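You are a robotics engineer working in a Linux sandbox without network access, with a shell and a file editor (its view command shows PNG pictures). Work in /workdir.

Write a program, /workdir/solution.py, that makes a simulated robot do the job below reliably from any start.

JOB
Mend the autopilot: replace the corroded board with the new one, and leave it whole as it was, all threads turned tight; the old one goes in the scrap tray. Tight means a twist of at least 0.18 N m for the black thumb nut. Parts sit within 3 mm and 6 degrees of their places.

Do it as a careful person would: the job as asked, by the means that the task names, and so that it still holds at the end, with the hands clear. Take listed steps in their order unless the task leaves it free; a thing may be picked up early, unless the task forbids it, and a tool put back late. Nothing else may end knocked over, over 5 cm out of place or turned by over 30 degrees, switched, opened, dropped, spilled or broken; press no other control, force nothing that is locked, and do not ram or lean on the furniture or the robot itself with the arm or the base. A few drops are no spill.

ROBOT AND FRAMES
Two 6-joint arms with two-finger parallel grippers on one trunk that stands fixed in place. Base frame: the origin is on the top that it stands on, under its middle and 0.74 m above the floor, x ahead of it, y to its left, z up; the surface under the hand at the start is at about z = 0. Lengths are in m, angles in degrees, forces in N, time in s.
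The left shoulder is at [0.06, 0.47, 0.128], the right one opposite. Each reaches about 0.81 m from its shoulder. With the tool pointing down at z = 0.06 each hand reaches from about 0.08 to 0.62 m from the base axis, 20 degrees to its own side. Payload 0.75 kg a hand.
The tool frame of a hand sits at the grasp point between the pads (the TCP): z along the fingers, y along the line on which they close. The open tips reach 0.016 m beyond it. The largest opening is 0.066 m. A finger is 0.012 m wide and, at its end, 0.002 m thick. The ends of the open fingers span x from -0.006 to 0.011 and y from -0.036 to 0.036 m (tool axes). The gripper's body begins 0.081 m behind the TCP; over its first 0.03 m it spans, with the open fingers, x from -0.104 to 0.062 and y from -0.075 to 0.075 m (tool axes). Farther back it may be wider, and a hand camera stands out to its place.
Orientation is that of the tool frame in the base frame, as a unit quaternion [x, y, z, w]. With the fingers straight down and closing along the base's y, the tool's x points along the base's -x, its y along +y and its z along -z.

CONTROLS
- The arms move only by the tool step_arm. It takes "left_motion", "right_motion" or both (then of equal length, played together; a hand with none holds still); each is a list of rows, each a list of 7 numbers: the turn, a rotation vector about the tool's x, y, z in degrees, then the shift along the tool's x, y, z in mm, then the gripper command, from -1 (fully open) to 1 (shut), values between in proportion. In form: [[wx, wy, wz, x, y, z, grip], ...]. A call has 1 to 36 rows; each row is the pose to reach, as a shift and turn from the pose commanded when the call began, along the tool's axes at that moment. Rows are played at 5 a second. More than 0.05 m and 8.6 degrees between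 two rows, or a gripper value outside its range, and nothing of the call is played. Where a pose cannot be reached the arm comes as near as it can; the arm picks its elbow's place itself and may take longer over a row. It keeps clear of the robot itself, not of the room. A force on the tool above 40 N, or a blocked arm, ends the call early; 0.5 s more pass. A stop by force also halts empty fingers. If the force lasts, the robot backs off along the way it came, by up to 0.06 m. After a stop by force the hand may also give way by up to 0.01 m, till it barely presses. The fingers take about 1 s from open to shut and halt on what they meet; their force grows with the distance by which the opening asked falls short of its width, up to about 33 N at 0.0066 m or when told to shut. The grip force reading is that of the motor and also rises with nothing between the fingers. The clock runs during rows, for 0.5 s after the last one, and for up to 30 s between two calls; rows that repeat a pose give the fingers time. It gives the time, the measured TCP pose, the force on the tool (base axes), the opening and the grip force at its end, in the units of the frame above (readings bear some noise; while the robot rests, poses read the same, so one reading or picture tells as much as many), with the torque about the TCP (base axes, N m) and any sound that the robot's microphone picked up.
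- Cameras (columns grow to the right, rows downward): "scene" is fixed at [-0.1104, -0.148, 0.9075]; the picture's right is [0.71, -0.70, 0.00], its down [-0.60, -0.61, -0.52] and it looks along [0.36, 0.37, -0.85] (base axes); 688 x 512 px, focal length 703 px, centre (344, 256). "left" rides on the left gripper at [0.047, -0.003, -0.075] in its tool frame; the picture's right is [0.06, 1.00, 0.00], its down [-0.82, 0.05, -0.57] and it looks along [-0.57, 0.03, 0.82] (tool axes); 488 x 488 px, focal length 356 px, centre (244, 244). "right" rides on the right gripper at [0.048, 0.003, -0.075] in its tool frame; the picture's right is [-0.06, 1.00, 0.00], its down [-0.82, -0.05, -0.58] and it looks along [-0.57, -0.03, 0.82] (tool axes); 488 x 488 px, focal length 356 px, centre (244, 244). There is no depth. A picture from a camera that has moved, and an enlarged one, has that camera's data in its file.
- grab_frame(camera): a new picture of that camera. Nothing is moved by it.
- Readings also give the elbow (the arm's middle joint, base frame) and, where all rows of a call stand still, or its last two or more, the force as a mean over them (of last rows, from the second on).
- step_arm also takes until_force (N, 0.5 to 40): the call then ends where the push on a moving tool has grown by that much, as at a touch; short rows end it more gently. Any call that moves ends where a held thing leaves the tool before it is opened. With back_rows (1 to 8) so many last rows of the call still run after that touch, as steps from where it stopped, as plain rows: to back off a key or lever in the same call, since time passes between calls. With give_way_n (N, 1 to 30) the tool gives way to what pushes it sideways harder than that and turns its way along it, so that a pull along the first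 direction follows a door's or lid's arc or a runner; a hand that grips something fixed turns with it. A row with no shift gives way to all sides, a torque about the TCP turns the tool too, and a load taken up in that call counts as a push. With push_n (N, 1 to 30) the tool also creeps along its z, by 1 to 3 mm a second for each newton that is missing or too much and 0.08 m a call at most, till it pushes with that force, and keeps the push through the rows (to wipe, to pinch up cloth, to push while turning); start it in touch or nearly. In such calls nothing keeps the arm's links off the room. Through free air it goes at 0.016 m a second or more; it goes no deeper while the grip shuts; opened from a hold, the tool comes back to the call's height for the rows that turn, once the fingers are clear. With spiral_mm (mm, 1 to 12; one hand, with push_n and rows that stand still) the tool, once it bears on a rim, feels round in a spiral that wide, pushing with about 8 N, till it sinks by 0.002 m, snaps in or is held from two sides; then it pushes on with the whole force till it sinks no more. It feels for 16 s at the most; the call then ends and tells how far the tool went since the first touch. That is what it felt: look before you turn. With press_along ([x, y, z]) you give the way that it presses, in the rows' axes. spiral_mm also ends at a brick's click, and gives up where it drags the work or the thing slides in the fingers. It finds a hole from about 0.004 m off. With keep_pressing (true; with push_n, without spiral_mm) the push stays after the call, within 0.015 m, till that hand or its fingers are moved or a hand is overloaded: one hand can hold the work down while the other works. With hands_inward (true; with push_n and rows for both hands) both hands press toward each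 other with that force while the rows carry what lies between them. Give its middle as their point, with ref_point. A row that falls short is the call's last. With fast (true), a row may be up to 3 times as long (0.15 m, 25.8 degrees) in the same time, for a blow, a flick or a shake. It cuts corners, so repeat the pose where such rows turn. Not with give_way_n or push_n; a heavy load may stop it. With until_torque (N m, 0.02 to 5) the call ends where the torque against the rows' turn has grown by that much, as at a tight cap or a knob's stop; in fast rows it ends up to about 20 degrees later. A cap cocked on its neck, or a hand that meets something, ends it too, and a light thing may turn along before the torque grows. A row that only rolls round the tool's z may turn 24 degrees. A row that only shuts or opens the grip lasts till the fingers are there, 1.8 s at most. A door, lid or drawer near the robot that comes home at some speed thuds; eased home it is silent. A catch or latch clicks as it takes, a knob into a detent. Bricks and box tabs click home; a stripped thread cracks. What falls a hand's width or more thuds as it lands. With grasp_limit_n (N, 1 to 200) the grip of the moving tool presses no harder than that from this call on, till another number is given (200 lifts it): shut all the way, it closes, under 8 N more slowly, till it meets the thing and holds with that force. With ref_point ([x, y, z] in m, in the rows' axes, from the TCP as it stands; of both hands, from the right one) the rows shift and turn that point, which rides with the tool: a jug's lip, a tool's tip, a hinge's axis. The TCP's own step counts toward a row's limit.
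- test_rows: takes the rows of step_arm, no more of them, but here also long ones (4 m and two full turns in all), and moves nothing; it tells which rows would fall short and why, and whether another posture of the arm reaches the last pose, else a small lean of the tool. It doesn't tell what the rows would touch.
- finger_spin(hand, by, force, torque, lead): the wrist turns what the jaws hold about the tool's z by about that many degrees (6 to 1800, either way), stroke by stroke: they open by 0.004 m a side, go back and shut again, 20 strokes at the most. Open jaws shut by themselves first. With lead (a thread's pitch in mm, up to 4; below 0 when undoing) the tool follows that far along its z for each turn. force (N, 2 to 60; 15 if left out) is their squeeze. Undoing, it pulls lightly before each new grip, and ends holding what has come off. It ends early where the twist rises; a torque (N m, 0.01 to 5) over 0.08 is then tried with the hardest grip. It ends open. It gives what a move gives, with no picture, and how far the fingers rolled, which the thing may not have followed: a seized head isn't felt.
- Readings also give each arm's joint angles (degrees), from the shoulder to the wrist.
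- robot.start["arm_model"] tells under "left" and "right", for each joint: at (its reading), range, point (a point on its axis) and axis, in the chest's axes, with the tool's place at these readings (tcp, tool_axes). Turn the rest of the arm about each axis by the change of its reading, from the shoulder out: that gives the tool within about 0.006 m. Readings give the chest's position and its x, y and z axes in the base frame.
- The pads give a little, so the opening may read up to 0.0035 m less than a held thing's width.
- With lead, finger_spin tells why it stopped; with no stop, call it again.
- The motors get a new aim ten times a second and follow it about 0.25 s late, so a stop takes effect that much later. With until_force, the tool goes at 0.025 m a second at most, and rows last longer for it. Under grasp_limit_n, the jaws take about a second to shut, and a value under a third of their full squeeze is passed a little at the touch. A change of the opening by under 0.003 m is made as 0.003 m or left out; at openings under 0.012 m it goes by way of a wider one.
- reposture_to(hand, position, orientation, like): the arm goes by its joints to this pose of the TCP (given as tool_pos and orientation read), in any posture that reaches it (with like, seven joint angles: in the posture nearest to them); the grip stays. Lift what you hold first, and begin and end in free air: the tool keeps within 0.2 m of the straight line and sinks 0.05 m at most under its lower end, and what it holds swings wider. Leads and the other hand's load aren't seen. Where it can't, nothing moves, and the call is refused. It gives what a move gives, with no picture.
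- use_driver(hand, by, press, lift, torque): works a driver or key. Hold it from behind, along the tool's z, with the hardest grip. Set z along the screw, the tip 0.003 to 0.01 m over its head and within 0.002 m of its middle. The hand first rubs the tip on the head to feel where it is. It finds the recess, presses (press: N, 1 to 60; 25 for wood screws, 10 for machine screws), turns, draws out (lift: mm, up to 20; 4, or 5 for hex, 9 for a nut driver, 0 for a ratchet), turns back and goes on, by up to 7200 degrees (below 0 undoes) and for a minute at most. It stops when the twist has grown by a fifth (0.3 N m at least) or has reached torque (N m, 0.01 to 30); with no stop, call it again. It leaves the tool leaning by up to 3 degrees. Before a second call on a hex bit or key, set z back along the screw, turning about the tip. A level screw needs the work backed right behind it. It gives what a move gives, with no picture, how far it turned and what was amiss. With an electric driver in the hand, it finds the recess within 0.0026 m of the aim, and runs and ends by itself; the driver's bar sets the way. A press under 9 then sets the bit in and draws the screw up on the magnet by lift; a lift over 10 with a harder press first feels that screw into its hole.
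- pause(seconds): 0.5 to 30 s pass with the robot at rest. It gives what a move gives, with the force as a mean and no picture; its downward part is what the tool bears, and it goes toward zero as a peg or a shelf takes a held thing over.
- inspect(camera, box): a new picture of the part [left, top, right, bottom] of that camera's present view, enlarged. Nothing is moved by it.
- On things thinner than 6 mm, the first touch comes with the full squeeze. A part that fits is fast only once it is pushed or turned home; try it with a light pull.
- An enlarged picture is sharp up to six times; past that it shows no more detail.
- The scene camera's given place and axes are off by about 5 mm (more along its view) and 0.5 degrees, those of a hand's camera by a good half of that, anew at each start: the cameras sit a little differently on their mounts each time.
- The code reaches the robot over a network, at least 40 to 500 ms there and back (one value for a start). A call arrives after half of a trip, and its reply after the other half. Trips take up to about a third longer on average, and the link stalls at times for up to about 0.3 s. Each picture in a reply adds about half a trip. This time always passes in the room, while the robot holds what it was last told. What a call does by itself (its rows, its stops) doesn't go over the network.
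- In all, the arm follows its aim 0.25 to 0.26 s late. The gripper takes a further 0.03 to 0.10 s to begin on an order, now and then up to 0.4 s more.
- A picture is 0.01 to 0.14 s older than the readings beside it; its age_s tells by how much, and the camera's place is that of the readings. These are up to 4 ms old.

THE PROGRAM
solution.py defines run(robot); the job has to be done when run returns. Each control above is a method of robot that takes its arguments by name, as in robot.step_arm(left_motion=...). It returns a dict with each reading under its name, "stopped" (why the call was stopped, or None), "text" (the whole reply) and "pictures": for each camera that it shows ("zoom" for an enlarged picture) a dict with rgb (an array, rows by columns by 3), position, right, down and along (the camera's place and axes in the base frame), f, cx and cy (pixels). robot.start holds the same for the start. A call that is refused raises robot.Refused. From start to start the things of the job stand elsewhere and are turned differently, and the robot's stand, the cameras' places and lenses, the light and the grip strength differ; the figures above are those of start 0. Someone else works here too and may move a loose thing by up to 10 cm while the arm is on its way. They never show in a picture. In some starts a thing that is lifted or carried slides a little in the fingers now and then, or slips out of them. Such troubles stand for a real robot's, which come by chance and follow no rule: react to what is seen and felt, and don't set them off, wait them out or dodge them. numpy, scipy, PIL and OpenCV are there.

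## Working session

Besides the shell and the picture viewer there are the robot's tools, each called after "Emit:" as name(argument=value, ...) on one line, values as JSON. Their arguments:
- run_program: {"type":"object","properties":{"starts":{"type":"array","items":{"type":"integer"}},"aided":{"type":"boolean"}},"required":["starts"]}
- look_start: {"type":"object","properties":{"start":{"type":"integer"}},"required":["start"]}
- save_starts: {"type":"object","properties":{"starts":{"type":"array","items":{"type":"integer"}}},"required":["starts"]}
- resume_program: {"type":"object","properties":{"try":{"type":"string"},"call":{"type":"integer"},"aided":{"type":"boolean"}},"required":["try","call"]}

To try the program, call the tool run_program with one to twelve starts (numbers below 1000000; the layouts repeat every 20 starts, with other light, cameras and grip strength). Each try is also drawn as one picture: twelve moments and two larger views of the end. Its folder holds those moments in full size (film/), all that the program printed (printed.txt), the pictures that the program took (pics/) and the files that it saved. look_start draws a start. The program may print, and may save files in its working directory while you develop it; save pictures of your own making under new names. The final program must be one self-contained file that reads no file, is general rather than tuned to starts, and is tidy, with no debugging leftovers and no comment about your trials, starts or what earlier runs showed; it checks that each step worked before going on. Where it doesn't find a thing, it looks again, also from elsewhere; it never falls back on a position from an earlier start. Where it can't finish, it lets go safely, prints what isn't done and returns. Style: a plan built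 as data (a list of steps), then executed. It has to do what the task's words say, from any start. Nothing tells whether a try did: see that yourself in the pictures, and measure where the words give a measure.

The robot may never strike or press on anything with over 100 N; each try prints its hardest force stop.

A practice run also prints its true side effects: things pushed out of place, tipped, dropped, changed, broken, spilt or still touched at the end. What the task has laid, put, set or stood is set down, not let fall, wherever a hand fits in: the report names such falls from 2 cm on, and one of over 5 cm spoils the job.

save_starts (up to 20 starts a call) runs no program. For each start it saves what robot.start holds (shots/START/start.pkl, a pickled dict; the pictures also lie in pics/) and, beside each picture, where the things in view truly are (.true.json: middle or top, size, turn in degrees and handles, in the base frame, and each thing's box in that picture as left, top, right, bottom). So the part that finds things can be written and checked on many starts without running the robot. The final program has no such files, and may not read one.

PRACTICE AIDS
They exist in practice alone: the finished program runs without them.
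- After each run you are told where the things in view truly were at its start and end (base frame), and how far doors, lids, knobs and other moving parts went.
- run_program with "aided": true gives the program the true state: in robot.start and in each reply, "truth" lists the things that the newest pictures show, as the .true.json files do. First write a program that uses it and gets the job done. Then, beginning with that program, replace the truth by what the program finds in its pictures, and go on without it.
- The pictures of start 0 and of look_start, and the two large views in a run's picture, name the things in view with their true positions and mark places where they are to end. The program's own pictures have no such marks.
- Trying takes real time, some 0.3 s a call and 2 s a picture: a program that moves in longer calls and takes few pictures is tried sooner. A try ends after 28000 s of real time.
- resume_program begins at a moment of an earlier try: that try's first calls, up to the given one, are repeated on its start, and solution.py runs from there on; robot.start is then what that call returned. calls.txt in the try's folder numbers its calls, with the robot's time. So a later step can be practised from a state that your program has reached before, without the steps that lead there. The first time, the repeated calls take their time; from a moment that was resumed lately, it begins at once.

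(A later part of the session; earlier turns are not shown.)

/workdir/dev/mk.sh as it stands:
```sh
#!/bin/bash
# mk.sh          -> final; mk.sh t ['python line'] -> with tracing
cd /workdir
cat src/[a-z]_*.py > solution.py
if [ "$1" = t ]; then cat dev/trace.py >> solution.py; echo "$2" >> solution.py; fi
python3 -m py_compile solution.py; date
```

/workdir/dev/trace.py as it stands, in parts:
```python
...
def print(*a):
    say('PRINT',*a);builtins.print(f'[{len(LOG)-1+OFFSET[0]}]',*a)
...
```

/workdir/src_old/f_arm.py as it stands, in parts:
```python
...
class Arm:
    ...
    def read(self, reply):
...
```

Emit:
run_program(starts=[178,179,180,181,182,183,184,185,1406,1407,1408,1409])

```text
start 178: the program ran to its end; ended at 836 s after 357 calls; force stops 0; side effects: none; picture: runs/043_start178/film.png
truly, at the start (base frame, m): autopilot cover middle [0.36, 0.05, 0.07], turned -90.0 degrees; new board middle [0.301, -0.197, 0.038], turned -113.0 degrees; black thumb nut middle [0.36, 0.126, 0.112], turned -90.0 degrees; black thumb nut middle [0.36, -0.026, 0.112], turned -90.0 degrees; scrap tray top [0.223, 0.274, 0.004], turned -54.0 degrees; board stand middle [0.301, -0.197, 0.008], turned -113.0 degrees; scrap tray middle [0.223, 0.274, 0.018], turned -54.0 degrees; leaflet middle [0.613, 0.097, 0.133], turned -95.0 degrees
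truly, at the end (base frame, m): autopilot cover middle [0.359, 0.049, 0.07], turned -90.0 degrees; black thumb nut middle [0.36, 0.126, 0.112], turned -40.0 degrees; black thumb nut middle [0.36, -0.026, 0.112], turned 12.0 degrees; corroded board middle [0.224, 0.274, 0.037], turned -69.0 degrees; scrap tray top [0.224, 0.274, 0.004], turned -54.0 degrees; scrap tray middle [0.224, 0.274, 0.018], turned -54.0 degrees; board stand middle [0.301, -0.197, 0.008], turned -112.0 degrees
find the things
undo the left nut
lay the left nut aside
undo the right nut
lay the right nut aside
lift off the cover
lift off the bar
pick out the corroded board
put the corroded board in the tray
see which way round the new board stands
plug in the new board
put the bar back
put the cover back
screw the right nut on tight
screw the left nut on tight
take the hands clear
The autopilot is mended.

start 179: the program ran to its end; ended at 926 s after 378 calls; force stops 0; side effects: none; picture: runs/043_start179/film.png
truly, at the start (base frame, m): autopilot cover middle [0.36, -0.05, 0.07], turned -90.0 degrees; new board middle [0.21, -0.249, 0.038], turned -75.0 degrees; black thumb nut middle [0.36, 0.026, 0.112], turned -90.0 degrees; black thumb nut middle [0.36, -0.126, 0.112], turned -90.0 degrees; scrap tray top [0.349, 0.328, 0.004], turned -91.0 degrees; leaflet middle [0.584, 0.006, 0.133], turned -77.0 degrees; board stand middle [0.21, -0.249, 0.008], turned -75.0 degrees; scrap tray middle [0.349, 0.328, 0.018], turned -91.0 degrees
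truly, at the end (base frame, m): autopilot cover middle [0.36, -0.049, 0.07], turned -90.0 degrees; black thumb nut middle [0.36, 0.026, 0.112], turned 21.0 degrees; black thumb nut middle [0.36, -0.126, 0.112], turned 154.0 degrees; corroded board middle [0.352, 0.329, 0.037], turned -77.0 degrees; scrap tray top [0.35, 0.328, 0.004], turned -91.0 degrees; scrap tray middle [0.35, 0.328, 0.018], turned -91.0 degrees; board stand middle [0.209, -0.249, 0.008], turned -75.0 degrees
find the things
undo the left nut
lay the left nut aside
undo the right nut
lay the right nut aside
lift off the cover
lift off the bar
pick out the corroded board
put the corroded board in the tray
see which way round the new board stands
plug in the new board
put the bar back
put the cover back
  the cover slipped out of the fingers
  the cover isn't where it was
screw the right nut on tight
screw the left nut on tight
take the hands clear
The autopilot is mended.

start 180: the program ran to its end; ended at 955 s after 363 calls; force stops 0; side effects: none; picture: runs/043_start180/film.png
truly, at the start (base frame, m): autopilot cover middle [0.36, 0.05, 0.07], turned -90.0 degrees; new board middle [0.283, -0.166, 0.038], turned -73.0 degrees; black thumb nut middle [0.36, 0.126, 0.112], turned -90.0 degrees; black thumb nut middle [0.36, -0.026, 0.112], turned -90.0 degrees; scrap tray top [0.276, 0.384, 0.004], turned -70.0 degrees; board stand middle [0.283, -0.166, 0.008], turned -73.0 degrees; scrap tray middle [0.276, 0.384, 0.018], turned -70.0 degrees; leaflet middle [0.602, 0.049, 0.133], turned -109.0 degrees
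truly, at the end (base frame, m): autopilot cover middle [0.36, 0.051, 0.07], turned -90.0 degrees; black thumb nut middle [0.36, 0.126, 0.112], turned -31.0 degrees; black thumb nut middle [0.36, -0.026, 0.112], turned -80.0 degrees; corroded board middle [0.279, 0.383, 0.037], turned -39.0 degrees; scrap tray top [0.276, 0.384, 0.004], turned -70.0 degrees; scrap tray middle [0.276, 0.384, 0.018], turned -70.0 degrees; board stand middle [0.283, -0.167, 0.008], turned -73.0 degrees
find the things
undo the left nut
lay the left nut aside
undo the right nut
lay the right nut aside
lift off the cover
lift off the bar
pick out the corroded board
put the corroded board in the tray
see which way round the new board stands
plug in the new board
put the bar back
put the cover back
screw the right nut on tight
screw the left nut on tight
take the hands clear
The autopilot is mended.

start 181: the program ran to its end; ended at 963 s after 385 calls; force stops 0; side effects: none; picture: runs/043_start181/film.png
truly, at the start (base frame, m): autopilot cover middle [0.31, 0.0, 0.07], turned -90.0 degrees; new board middle [0.241, -0.271, 0.038], turned -101.0 degrees; black thumb nut middle [0.31, 0.076, 0.112], turned -90.0 degrees; black thumb nut middle [0.31, -0.076, 0.112], turned -90.0 degrees; scrap tray middle [0.133, 0.239, 0.018], turned -66.0 degrees; leaflet middle [0.52, -0.122, 0.133], turned -77.0 degrees; board stand middle [0.241, -0.271, 0.008], turned -101.0 degrees
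truly, at the end (base frame, m): autopilot cover middle [0.31, 0.0, 0.07], turned -90.0 degrees; black thumb nut middle [0.31, 0.076, 0.112], turned -41.0 degrees; black thumb nut middle [0.31, -0.076, 0.112], turned -38.0 degrees; corroded board middle [0.132, 0.238, 0.037], turned 129.0 degrees; scrap tray top [0.133, 0.239, 0.004], turned -66.0 degrees; board stand middle [0.241, -0.272, 0.008], turned -101.0 degrees; scrap tray middle [0.133, 0.239, 0.018], turned -66.0 degrees
find the things
undo the left nut
lay the left nut aside
undo the right nut
lay the right nut aside
lift off the cover
lift off the bar
pick out the corroded board
put the corroded board in the tray
see which way round the new board stands
plug in the new board
put the bar back
put the cover back
screw the right nut on tight
screw the left nut on tight
take the hands clear
The autopilot is mended.

start 182: the program ran to its end; ended at 937 s after 350 calls; force stops 0; side effects: none; picture: runs/043_start182/film.png
truly, at the start (base frame, m): autopilot cover middle [0.36, 0.0, 0.07], turned -90.0 degrees; new board middle [0.339, -0.262, 0.038], turned -82.0 degrees; black thumb nut middle [0.36, 0.076, 0.112], turned -90.0 degrees; black thumb nut middle [0.36, -0.076, 0.112], turned -90.0 degrees; scrap tray top [0.38, 0.313, 0.004], turned -67.0 degrees; board stand middle [0.339, -0.262, 0.008], turned -82.0 degrees; scrap tray middle [0.38, 0.313, 0.018], turned -67.0 degrees; leaflet middle [0.666, 0.103, 0.133], turned -97.0 degrees
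truly, at the end (base frame, m): autopilot cover middle [0.361, 0.0, 0.07], turned -90.0 degrees; black thumb nut middle [0.36, 0.076, 0.112], turned -45.0 degrees; black thumb nut middle [0.36, -0.076, 0.112], turned -27.0 degrees; corroded board middle [0.383, 0.312, 0.037], turned -67.0 degrees; scrap tray top [0.381, 0.313, 0.004], turned -67.0 degrees; scrap tray middle [0.381, 0.313, 0.018], turned -67.0 degrees; board stand middle [0.338, -0.262, 0.008], turned -82.0 degrees
find the things
undo the left nut
lay the left nut aside
undo the right nut
lay the right nut aside
lift off the cover
lift off the bar
pick out the corroded board
put the corroded board in the tray
see which way round the new board stands
plug in the new board
put the bar back
put the cover back
screw the right nut on tight
screw the left nut on tight
take the hands clear
The autopilot is mended.

start 183: the program ran to its end; ended at 886 s after 367 calls; force stops 0; side effects: none; picture: runs/043_start183/film.png
truly, at the start (base frame, m): autopilot cover middle [0.31, 0.0, 0.07], turned -90.0 degrees; new board middle [0.175, -0.212, 0.038], turned -115.0 degrees; black thumb nut middle [0.31, 0.076, 0.112], turned -90.0 degrees; black thumb nut middle [0.31, -0.076, 0.112], turned -90.0 degrees; scrap tray top [0.153, 0.261, 0.004], turned -97.0 degrees; board stand middle [0.175, -0.212, 0.008], turned -115.0 degrees; leaflet middle [0.572, -0.051, 0.133], turned -89.0 degrees; scrap tray middle [0.153, 0.261, 0.018], turned -97.0 degrees
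truly, at the end (base frame, m): autopilot cover middle [0.309, 0.0, 0.07], turned -90.0 degrees; black thumb nut middle [0.31, 0.076, 0.112], turned -42.0 degrees; black thumb nut middle [0.31, -0.076, 0.112], turned -55.0 degrees; corroded board middle [0.153, 0.26, 0.037], turned 128.0 degrees; scrap tray top [0.153, 0.261, 0.004], turned -97.0 degrees; scrap tray middle [0.153, 0.261, 0.018], turned -97.0 degrees; board stand middle [0.175, -0.213, 0.008], turned -115.0 degrees
find the things
undo the left nut
lay the left nut aside
undo the right nut
lay the right nut aside
lift off the cover
lift off the bar
pick out the corroded board
put the corroded board in the tray
see which way round the new board stands
plug in the new board
put the bar back
put the cover back
screw the right nut on tight
screw the left nut on tight
take the hands clear
The autopilot is mended.

start 184: the program ran to its end; ended at 858 s after 370 calls; force stops 0; side effects: none; picture: runs/043_start184/film.png
truly, at the start (base frame, m): autopilot cover middle [0.36, 0.05, 0.07], turned -90.0 degrees; new board middle [0.288, -0.207, 0.038], turned -73.0 degrees; black thumb nut middle [0.36, 0.126, 0.112], turned -90.0 degrees; black thumb nut middle [0.36, -0.026, 0.112], turned -90.0 degrees; scrap tray top [0.247, 0.332, 0.004], turned -119.0 degrees; board stand middle [0.288, -0.207, 0.008], turned -73.0 degrees; scrap tray middle [0.247, 0.332, 0.018], turned -119.0 degrees; leaflet middle [0.587, 0.119, 0.133], turned -103.0 degrees
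truly, at the end (base frame, m): autopilot cover middle [0.361, 0.049, 0.07], turned -90.0 degrees; black thumb nut middle [0.36, 0.126, 0.112], turned -153.0 degrees; black thumb nut middle [0.36, -0.026, 0.112], turned -82.0 degrees; corroded board middle [0.247, 0.331, 0.037], turned -44.0 degrees; scrap tray top [0.247, 0.332, 0.004], turned -119.0 degrees; scrap tray middle [0.247, 0.332, 0.018], turned -119.0 degrees; board stand middle [0.288, -0.208, 0.008], turned -73.0 degrees
find the things
undo the left nut
lay the left nut aside
undo the right nut
lay the right nut aside
lift off the cover
lift off the bar
pick out the corroded board
put the corroded board in the tray
see which way round the new board stands
plug in the new board
put the bar back
put the cover back
screw the right nut on tight
screw the left nut on tight
  the left nut isn't where it was
take the hands clear
The autopilot is mended.

start 185: the program ran to its end; ended at 934 s after 361 calls; force stops 0; side effects: none; picture: runs/043_start185/film.png
truly, at the start (base frame, m): autopilot cover middle [0.36, 0.15, 0.07], turned -90.0 degrees; new board middle [0.271, -0.071, 0.038], turned -75.0 degrees; black thumb nut middle [0.36, 0.226, 0.112], turned -90.0 degrees; black thumb nut middle [0.36, 0.074, 0.112], turned -90.0 degrees; scrap tray top [0.253, 0.368, 0.004], turned -116.0 degrees; scrap tray middle [0.253, 0.368, 0.018], turned -116.0 degrees
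truly, at the end (base frame, m): autopilot cover middle [0.36, 0.149, 0.07], turned -90.0 degrees; black thumb nut middle [0.36, 0.226, 0.112], turned 63.0 degrees; black thumb nut middle [0.36, 0.074, 0.112], turned -40.0 degrees; corroded board middle [0.254, 0.371, 0.037], turned 171.0 degrees; scrap tray top [0.253, 0.368, 0.004], turned -116.0 degrees; scrap tray middle [0.253, 0.368, 0.018], turned -116.0 degrees; board stand middle [0.271, -0.071, 0.008], turned -75.0 degrees
find the things
undo the left nut
lay the left nut aside
undo the right nut
lay the right nut aside
lift off the cover
lift off the bar
pick out the corroded board
put the corroded board in the tray
see which way round the new board stands
plug in the new board
put the bar back
put the cover back
screw the right nut on tight
screw the left nut on tight
take the hands clear
The autopilot is mended.

start 1406: the program ran to its end; ended at 904 s after 381 calls; force stops 0; side effects: none; picture: runs/043_start1406/film.png
truly, at the start (base frame, m): autopilot cover middle [0.31, 0.0, 0.07], turned -90.0 degrees; new board middle [0.238, -0.186, 0.038], turned -120.0 degrees; black thumb nut middle [0.31, 0.076, 0.112], turned -90.0 degrees; black thumb nut middle [0.31, -0.076, 0.112], turned -90.0 degrees; scrap tray top [0.215, 0.227, 0.004], turned -79.0 degrees; scrap tray middle [0.215, 0.227, 0.018], turned -79.0 degrees; board stand middle [0.238, -0.186, 0.008], turned -120.0 degrees; leaflet middle [0.584, -0.098, 0.133], turned -95.0 degrees
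truly, at the end (base frame, m): autopilot cover middle [0.31, -0.001, 0.07], turned -90.0 degrees; black thumb nut middle [0.31, 0.076, 0.112], turned -105.0 degrees; black thumb nut middle [0.31, -0.076, 0.112], turned 8.0 degrees; corroded board middle [0.217, 0.226, 0.037], turned 146.0 degrees; scrap tray top [0.215, 0.226, 0.004], turned -79.0 degrees; scrap tray middle [0.215, 0.226, 0.018], turned -79.0 degrees; board stand middle [0.236, -0.188, 0.008], turned -120.0 degrees
find the things
undo the left nut
lay the left nut aside
undo the right nut
lay the right nut aside
lift off the cover
lift off the bar
pick out the corroded board
put the corroded board in the tray
see which way round the new board stands
plug in the new board
put the bar back
put the cover back
screw the right nut on tight
screw the left nut on tight
take the hands clear
The autopilot is mended.

start 1407: the program ran to its end; ended at 824 s after 347 calls; force stops 0; side effects: none; picture: runs/043_start1407/film.png
truly, at the start (base frame, m): autopilot cover middle [0.21, -0.1, 0.07], turned -90.0 degrees; new board middle [0.05, -0.274, 0.038], turned -83.0 degrees; black thumb nut middle [0.21, -0.024, 0.112], turned -90.0 degrees; black thumb nut middle [0.21, -0.176, 0.112], turned -90.0 degrees; scrap tray top [0.187, 0.279, 0.004], turned -102.0 degrees; leaflet middle [0.472, -0.099, 0.133], turned -78.0 degrees; board stand middle [0.05, -0.274, 0.008], turned -83.0 degrees; scrap tray middle [0.187, 0.279, 0.018], turned -102.0 degrees
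truly, at the end (base frame, m): autopilot cover middle [0.21, -0.099, 0.07], turned -90.0 degrees; black thumb nut middle [0.21, -0.024, 0.112], turned -55.0 degrees; black thumb nut middle [0.21, -0.176, 0.112], turned -103.0 degrees; corroded board middle [0.189, 0.278, 0.037], turned -42.0 degrees; scrap tray top [0.187, 0.279, 0.004], turned -102.0 degrees; scrap tray middle [0.187, 0.279, 0.018], turned -102.0 degrees; board stand middle [0.05, -0.274, 0.008], turned -83.0 degrees; leaflet middle [0.472, -0.099, 0.133], turned -78.0 degrees
find the things
undo the left nut
lay the left nut aside
undo the right nut
lay the right nut aside
lift off the cover
lift off the bar
pick out the corroded board
put the corroded board in the tray
see which way round the new board stands
plug in the new board
put the bar back
put the cover back
screw the right nut on tight
screw the left nut on tight
take the hands clear
The autopilot is mended.

start 1408: the program ran to its end; ended at 852 s after 352 calls; force stops 0; side effects: none; picture: runs/043_start1408/film.png
truly, at the start (base frame, m): autopilot cover middle [0.31, 0.0, 0.07], turned -90.0 degrees; new board middle [0.155, -0.147, 0.038], turned -71.0 degrees; black thumb nut middle [0.31, 0.076, 0.112], turned -90.0 degrees; black thumb nut middle [0.31, -0.076, 0.112], turned -90.0 degrees; scrap tray top [0.097, 0.251, 0.004], turned -95.0 degrees; board stand middle [0.155, -0.147, 0.008], turned -71.0 degrees; leaflet middle [0.583, 0.085, 0.133], turned -96.0 degrees; scrap tray middle [0.097, 0.251, 0.018], turned -95.0 degrees
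truly, at the end (base frame, m): autopilot cover middle [0.31, 0.001, 0.07], turned -90.0 degrees; black thumb nut middle [0.31, 0.076, 0.112], turned -75.0 degrees; black thumb nut middle [0.31, -0.076, 0.112], turned -48.0 degrees; corroded board middle [0.097, 0.25, 0.037], turned 116.0 degrees; scrap tray top [0.097, 0.251, 0.004], turned -95.0 degrees; scrap tray middle [0.097, 0.251, 0.018], turned -95.0 degrees; board stand middle [0.156, -0.147, 0.008], turned -71.0 degrees
find the things
undo the left nut
lay the left nut aside
undo the right nut
lay the right nut aside
lift off the cover
lift off the bar
pick out the corroded board
put the corroded board in the tray
see which way round the new board stands
plug in the new board
put the bar back
put the cover back
screw the right nut on tight
screw the left nut on tight
take the hands clear
The autopilot is mended.

start 1409: the program ran to its end; ended at 837 s after 344 calls; force stops 0; side effects: none; picture: runs/043_start1409/film.png
truly, at the start (base frame, m): autopilot cover middle [0.31, 0.0, 0.07], turned -90.0 degrees; new board middle [0.306, -0.288, 0.038], turned -122.0 degrees; black thumb nut middle [0.31, 0.076, 0.112], turned -90.0 degrees; black thumb nut middle [0.31, -0.076, 0.112], turned -90.0 degrees; scrap tray top [0.279, 0.352, 0.004], turned -111.0 degrees; board stand middle [0.306, -0.288, 0.008], turned -122.0 degrees; leaflet middle [0.569, 0.094, 0.133], turned -97.0 degrees; scrap tray middle [0.279, 0.352, 0.018], turned -111.0 degrees
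truly, at the end (base frame, m): autopilot cover middle [0.311, 0.001, 0.07], turned -90.0 degrees; black thumb nut middle [0.31, 0.076, 0.112], turned -76.0 degrees; black thumb nut middle [0.31, -0.076, 0.112], turned -54.0 degrees; corroded board middle [0.279, 0.351, 0.037], turned -51.0 degrees; scrap tray top [0.28, 0.352, 0.004], turned -111.0 degrees; scrap tray middle [0.28, 0.352, 0.018], turned -111.0 degrees; board stand middle [0.306, -0.288, 0.008], turned -122.0 degrees
find the things
undo the left nut
lay the left nut aside
undo the right nut
lay the right nut aside
lift off the cover
lift off the bar
pick out the corroded board
put the corroded board in the tray
see which way round the new board stands
plug in the new board
put the bar back
put the cover back
screw the right nut on tight
screw the left nut on tight
take the hands clear
The autopilot is mended.
```

```bash
cd /workdir; cat > /tmp/t2.py <<'E'
import glob,re,numpy as np
rows=[]
for f in sorted(glob.glob('runs/0[23]*/trace.txt')):
    txt=open(f).read()
    for m in re.finditer(r'STEP (13|14) screw.*?(?=STEP|DONE|\Z)',txt,re.S):
        r=[(float(a),float(b)) for a,b in re.findall(r'roll (-?\d+) twist (-?[\d.]+)',m.group(0))]
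        if len(r)>4:
            idle=np.median([t for a,t in r if a>150] or [0.1])
            rows.append((f.split('/')[1],m.group(1),idle,r[-2][1],r[-1][1],len(r),r[-4:]))
print(len(rows))
a=np.array([(r[2],r[3],r[4],max(r[3],r[4])-r[2]) for r in rows])
print('idle, prev, last, net: min',a.min(0),'median',np.median(a,0),'max',a.max(0))
for r in sorted(rows,key=lambda r:max(r[3],r[4])-r[2])[:8]: print(r)
E
python3 /tmp/t2.py; ls -d runs/*/ | sed 's/_.*//' | sort | uniq -c | tr '\n' ' '
```

```text
200
idle, prev, last, net: min [ 0.06 -0.43  0.03 -0.03] median [0.1   0.39  0.48  0.375] max [0.14  0.48  0.61  0.505]
('039_start208', '14', np.float64(0.060000000000000005), -0.08, 0.03, 8, [(-160.0, -0.05), (160.0, 0.05), (-159.0, -0.08), (160.0, 0.03)])
('024_start79', '14', np.float64(0.08), 0.09, 0.08, 59, [(159.0, 0.12), (160.0, 0.1), (160.0, 0.09), (160.0, 0.08)])
('031_start923', '14', np.float64(0.08), -0.09, 0.11, 8, [(-160.0, -0.07), (160.0, 0.08), (-160.0, -0.09), (159.0, 0.11)])
('020_start43', '13', np.float64(0.11499999999999999), 0.38, 0.38, 13, [(-145.0, 0.26), (-137.0, 0.25), (-129.0, 0.38), (-122.0, 0.38)])
('033_start136', '14', np.float64(0.07500000000000001), 0.34, 0.34, 11, [(101.0, -0.21), (-152.0, 0.24), (-145.0, 0.34), (-136.0, 0.34)])
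('034_start142', '14', np.float64(0.10500000000000001), 0.38, 0.36, 11, [(104.0, -0.19), (-153.0, 0.27), (-145.0, 0.38), (-138.0, 0.36)])
('020_start44', '14', np.float64(0.12), 0.38, 0.41, 10, [(159.0, 0.11), (111.0, -0.36), (-153.0, 0.38), (-145.0, 0.41)])
('031_start923', '13', np.float64(0.12), 0.4, 0.41, 19, [(-145.0, 0.24), (-137.0, 0.24), (-129.0, 0.4), (-122.0, 0.41)])
     12 runs/020      12 runs/021      12 runs/022       1 runs/023       8 runs/024      12 runs/025      12 runs/026      12 runs/027       2 runs/028       1 runs/029       1 runs/030      12 runs/031      12 runs/032      12 runs/033      12 runs/034      12 runs/035      12 runs/036      11 runs/037      12 runs/038      10 runs/039      12 runs/040       1 runs/041      12 runs/042      12 runs/043 
```

```bash
cd /workdir; ls runs/043_start179/pics | tail -50 | tr '\n' ' '; grep -c . runs/043_start179/calls.txt
```

```text
243_scene.json 243_scene.png 245_right.json 245_right.png 248_right.json 248_right.png 258_right.json 258_right.png 260_right.json 260_right.png 262_right.json 262_right.png 265_right.json 265_right.png 271_right.json 271_right.png 273_right.json 273_right.png 276_right.json 276_right.png 282_right.json 282_right.png 291_right.json 291_right.png 292_scene.json 292_scene.png 294_right.json 294_right.png 297_right.json 297_right.png 302_right.json 302_right.png 304_right.json 304_right.png 349_right.json 349_right.png 350_scene.json 350_scene.png 353_left.json 353_left.png 356_left.json 356_left.png 361_left.json 361_left.png 363_left.json 363_left.png 418_left.json 418_left.png 419_scene.json 419_scene.png 378
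```

View /workdir/runs/043_start179/film.png

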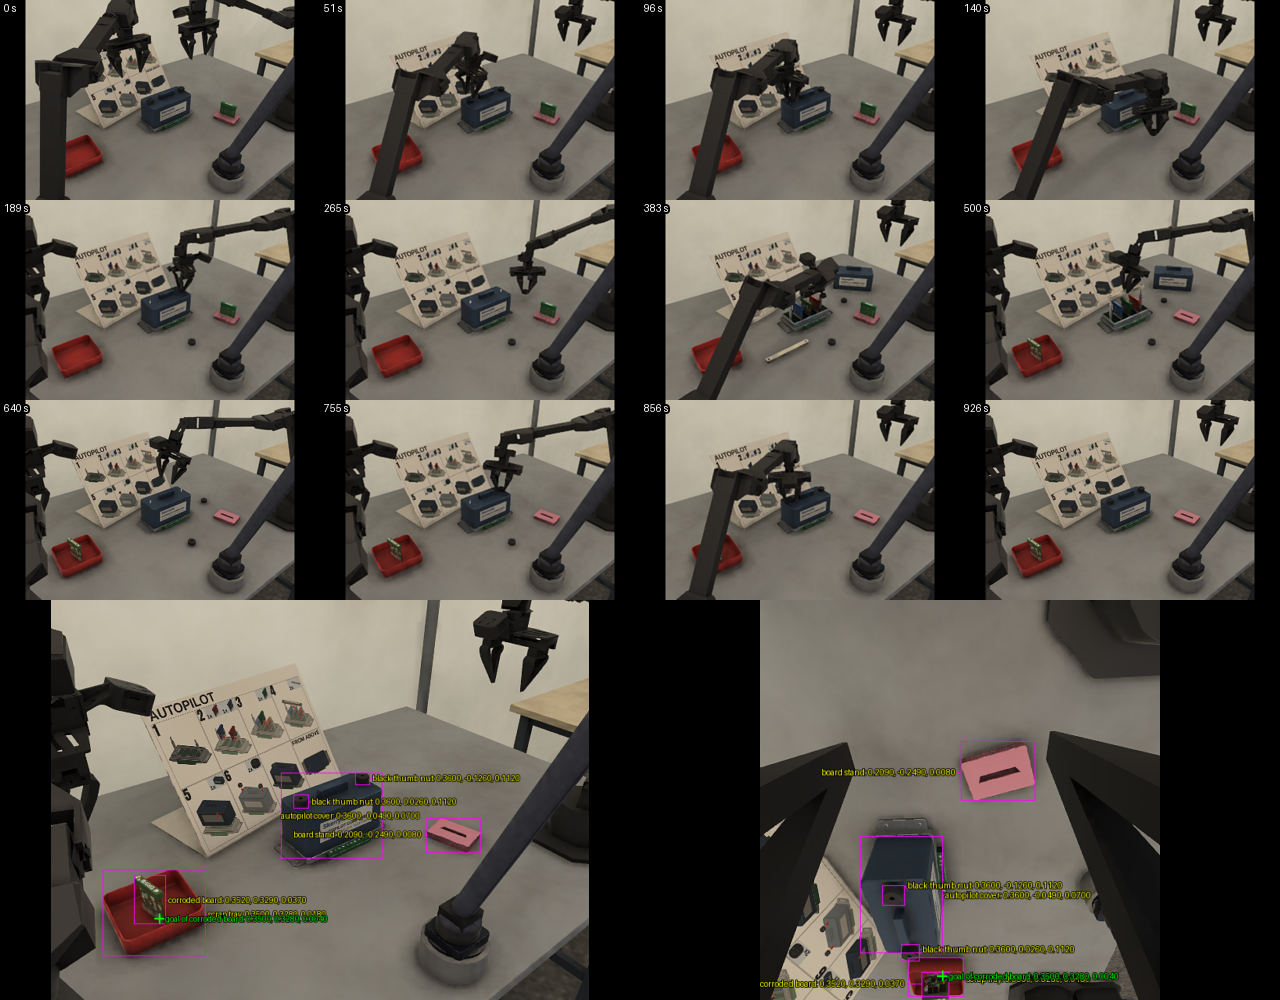

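```bash
cd /workdir; cmp solution.py dev/solution_042.py && md5sum solution.py; bash dev/mk.sh t '
TRIES=2
@patch(Job,"bring")
def _(old,s,arm,places):
    names=["left nut","cover","bar"];name=names[int(abs(s.robot.start["left_tool_pos"][0])*1e4)%3]
    if arm.load.name==name:
        if not COUNT.get("moved"):
            COUNT["moved"]=1;old(s,arm,places)
        raise Mishap("FORCED failure "+name)
    return old(s,arm,places)
'
```

```text
13eb4af5423c05af71a07dc27c597760  solution.py
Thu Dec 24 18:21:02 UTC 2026
```

Emit:
run_program(starts=[2,3,20,21], aided=true)

```text
start 2: the program ran to its end; ended at 162 s after 55 calls; force stops 0; side effects: none; picture: runs/044_start2/film.png
truly, at the start (base frame, m): autopilot cover middle [0.36, 0.0, 0.07], turned -90.0 degrees; new board middle [0.339, -0.262, 0.038], turned -82.0 degrees; black thumb nut middle [0.36, 0.076, 0.112], turned -90.0 degrees; black thumb nut middle [0.36, -0.076, 0.112], turned -90.0 degrees; scrap tray top [0.38, 0.314, 0.004], turned -67.0 degrees; board stand middle [0.339, -0.262, 0.008], turned -82.0 degrees; scrap tray middle [0.38, 0.314, 0.018], turned -67.0 degrees; leaflet middle [0.666, 0.104, 0.133], turned -97.0 degrees
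truly, at the end (base frame, m): autopilot cover middle [0.36, 0.0, 0.07], turned -90.0 degrees; new board middle [0.339, -0.262, 0.038], turned -82.0 degrees; black thumb nut middle [0.286, 0.423, 0.008], turned 138.0 degrees; black thumb nut middle [0.36, -0.076, 0.112], turned -90.0 degrees; scrap tray top [0.38, 0.314, 0.004], turned -67.0 degrees; scrap tray middle [0.38, 0.314, 0.018], turned -67.0 degrees; board stand middle [0.339, -0.262, 0.008], turned -82.0 degrees
[46]   FORCED failure left nut
[47]   FORCED failure left nut
[48]   FORCED failure left nut
[55] STOPPED 2 tries have failed

start 3: the program ran to its end; ended at 367 s after 125 calls; force stops 0; side effects: none; picture: runs/044_start3/film.png
truly, at the start (base frame, m): autopilot cover middle [0.31, 0.0, 0.07], turned -90.0 degrees; new board middle [0.175, -0.212, 0.038], turned -115.0 degrees; black thumb nut middle [0.31, 0.076, 0.112], turned -90.0 degrees; black thumb nut middle [0.31, -0.076, 0.112], turned -90.0 degrees; scrap tray top [0.153, 0.261, 0.004], turned -97.0 degrees; board stand middle [0.175, -0.212, 0.008], turned -115.0 degrees; scrap tray middle [0.153, 0.261, 0.018], turned -97.0 degrees; leaflet middle [0.572, -0.051, 0.133], turned -89.0 degrees
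truly, at the end (base frame, m): retaining bar middle [0.31, 0.0, 0.093], turned -90.0 degrees; autopilot cover middle [0.274, 0.429, 0.054], turned -90.0 degrees; compass board middle [0.31, 0.042, 0.053], turned -90.0 degrees; processor board middle [0.31, -0.042, 0.053], turned -90.0 degrees; new board middle [0.175, -0.212, 0.038], turned -115.0 degrees; black thumb nut middle [0.131, -0.046, 0.008], turned -141.0 degrees; black thumb nut middle [0.159, 0.047, 0.008], turned -141.0 degrees; corroded board middle [0.31, 0.0, 0.053], turned -90.0 degrees; scrap tray top [0.153, 0.261, 0.004], turned -97.0 degrees; scrap tray middle [0.153, 0.261, 0.018], turned -97.0 degrees; board stand middle [0.175, -0.212, 0.008], turned -115.0 degrees
[114]   FORCED failure cover
[115]   FORCED failure cover
[116]   FORCED failure cover
[125] STOPPED 2 tries have failed

start 20: the program ran to its end; ended at 343 s after 123 calls; force stops 0; side effects: none; picture: runs/044_start20/film.png
truly, at the start (base frame, m): autopilot cover middle [0.36, 0.05, 0.07], turned -90.0 degrees; new board middle [0.283, -0.166, 0.038], turned -73.0 degrees; black thumb nut middle [0.36, 0.126, 0.112], turned -90.0 degrees; black thumb nut middle [0.36, -0.026, 0.112], turned -90.0 degrees; scrap tray top [0.276, 0.384, 0.004], turned -70.0 degrees; board stand middle [0.283, -0.166, 0.008], turned -73.0 degrees; scrap tray middle [0.276, 0.384, 0.018], turned -70.0 degrees; leaflet middle [0.602, 0.049, 0.133], turned -109.0 degrees
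truly, at the end (base frame, m): retaining bar middle [0.36, 0.05, 0.093], turned -90.0 degrees; autopilot cover middle [0.26, -0.48, 0.054], turned -91.0 degrees; compass board middle [0.36, 0.092, 0.053], turned -90.0 degrees; processor board middle [0.36, 0.008, 0.053], turned -90.0 degrees; new board middle [0.283, -0.166, 0.038], turned -73.0 degrees; black thumb nut middle [0.185, 0.052, 0.008], turned 100.0 degrees; black thumb nut middle [0.184, -0.063, 0.008], turned -137.0 degrees; corroded board middle [0.36, 0.05, 0.053], turned -90.0 degrees; scrap tray top [0.276, 0.384, 0.004], turned -70.0 degrees; scrap tray middle [0.276, 0.384, 0.018], turned -70.0 degrees; board stand middle [0.283, -0.166, 0.008], turned -73.0 degrees
[114]   FORCED failure cover
[115]   FORCED failure cover
[116]   FORCED failure cover
[123] STOPPED 2 tries have failed

start 21: the program ran to its end; ended at 320 s after 123 calls; force stops 0; side effects: none; picture: runs/044_start21/film.png
truly, at the start (base frame, m): autopilot cover middle [0.31, 0.0, 0.07], turned -90.0 degrees; new board middle [0.241, -0.271, 0.038], turned -101.0 degrees; black thumb nut middle [0.31, 0.076, 0.112], turned -90.0 degrees; black thumb nut middle [0.31, -0.076, 0.112], turned -90.0 degrees; scrap tray top [0.133, 0.239, 0.004], turned -66.0 degrees; leaflet middle [0.52, -0.122, 0.133], turned -77.0 degrees; board stand middle [0.241, -0.271, 0.008], turned -101.0 degrees; scrap tray middle [0.133, 0.239, 0.018], turned -66.0 degrees
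truly, at the end (base frame, m): retaining bar middle [0.31, 0.0, 0.093], turned -90.0 degrees; autopilot cover middle [0.268, 0.411, 0.054], turned -91.0 degrees; compass board middle [0.31, 0.042, 0.053], turned -90.0 degrees; processor board middle [0.31, -0.042, 0.053], turned -90.0 degrees; new board middle [0.241, -0.271, 0.038], turned -101.0 degrees; black thumb nut middle [0.125, -0.033, 0.008], turned -135.0 degrees; black thumb nut middle [0.154, 0.058, 0.008], turned -138.0 degrees; corroded board middle [0.31, 0.0, 0.053], turned -90.0 degrees; scrap tray top [0.133, 0.239, 0.004], turned -66.0 degrees; board stand middle [0.241, -0.271, 0.008], turned -101.0 degrees; scrap tray middle [0.133, 0.239, 0.018], turned -66.0 degrees; leaflet middle [0.52, -0.122, 0.133], turned -77.0 degrees
[112]   FORCED failure cover
[113]   FORCED failure cover
[114]   FORCED failure cover
[123] STOPPED 2 tries have failed
```

```bash
cd /workdir; bash dev/mk.sh; md5sum solution.py; cmp solution.py dev/solution_042.py && echo same; grep -n "open(\|pickle\|truth\|import \|TODO\|debug" solution.py; grep -n "#" solution.py | grep -v "# ----"; awk 'length>120' solution.py | wc -l; python3 - <<'E'
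import ast,re,collections
s=open('/workdir/solution.py').read();t=ast.parse(s)
names=[n.name for n in ast.walk(t) if isinstance(n,(ast.FunctionDef,ast.ClassDef))]
names+=[x.id for n in t.body if isinstance(n,ast.Assign) for tg in n.targets for x in ast.walk(tg) if isinstance(x,ast.Name)]
names+=[n.attr for n in ast.walk(t) if isinstance(n,ast.Attribute) and isinstance(n.ctx,ast.Store)]
print('used once only:',[n for n in set(names) if len(re.findall(r'\b'+n+r'\b',s))<2])
E
```

```text
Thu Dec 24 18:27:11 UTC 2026
13eb4af5423c05af71a07dc27c597760  solution.py
same
7:from functools import cached_property
9:import cv2
10:import numpy as np
11:from scipy.spatial.transform import Rotation
250:# Each colour's hue, how far that may be off, and its least and greatest depth.
0
used once only: ['__getitem__']
```

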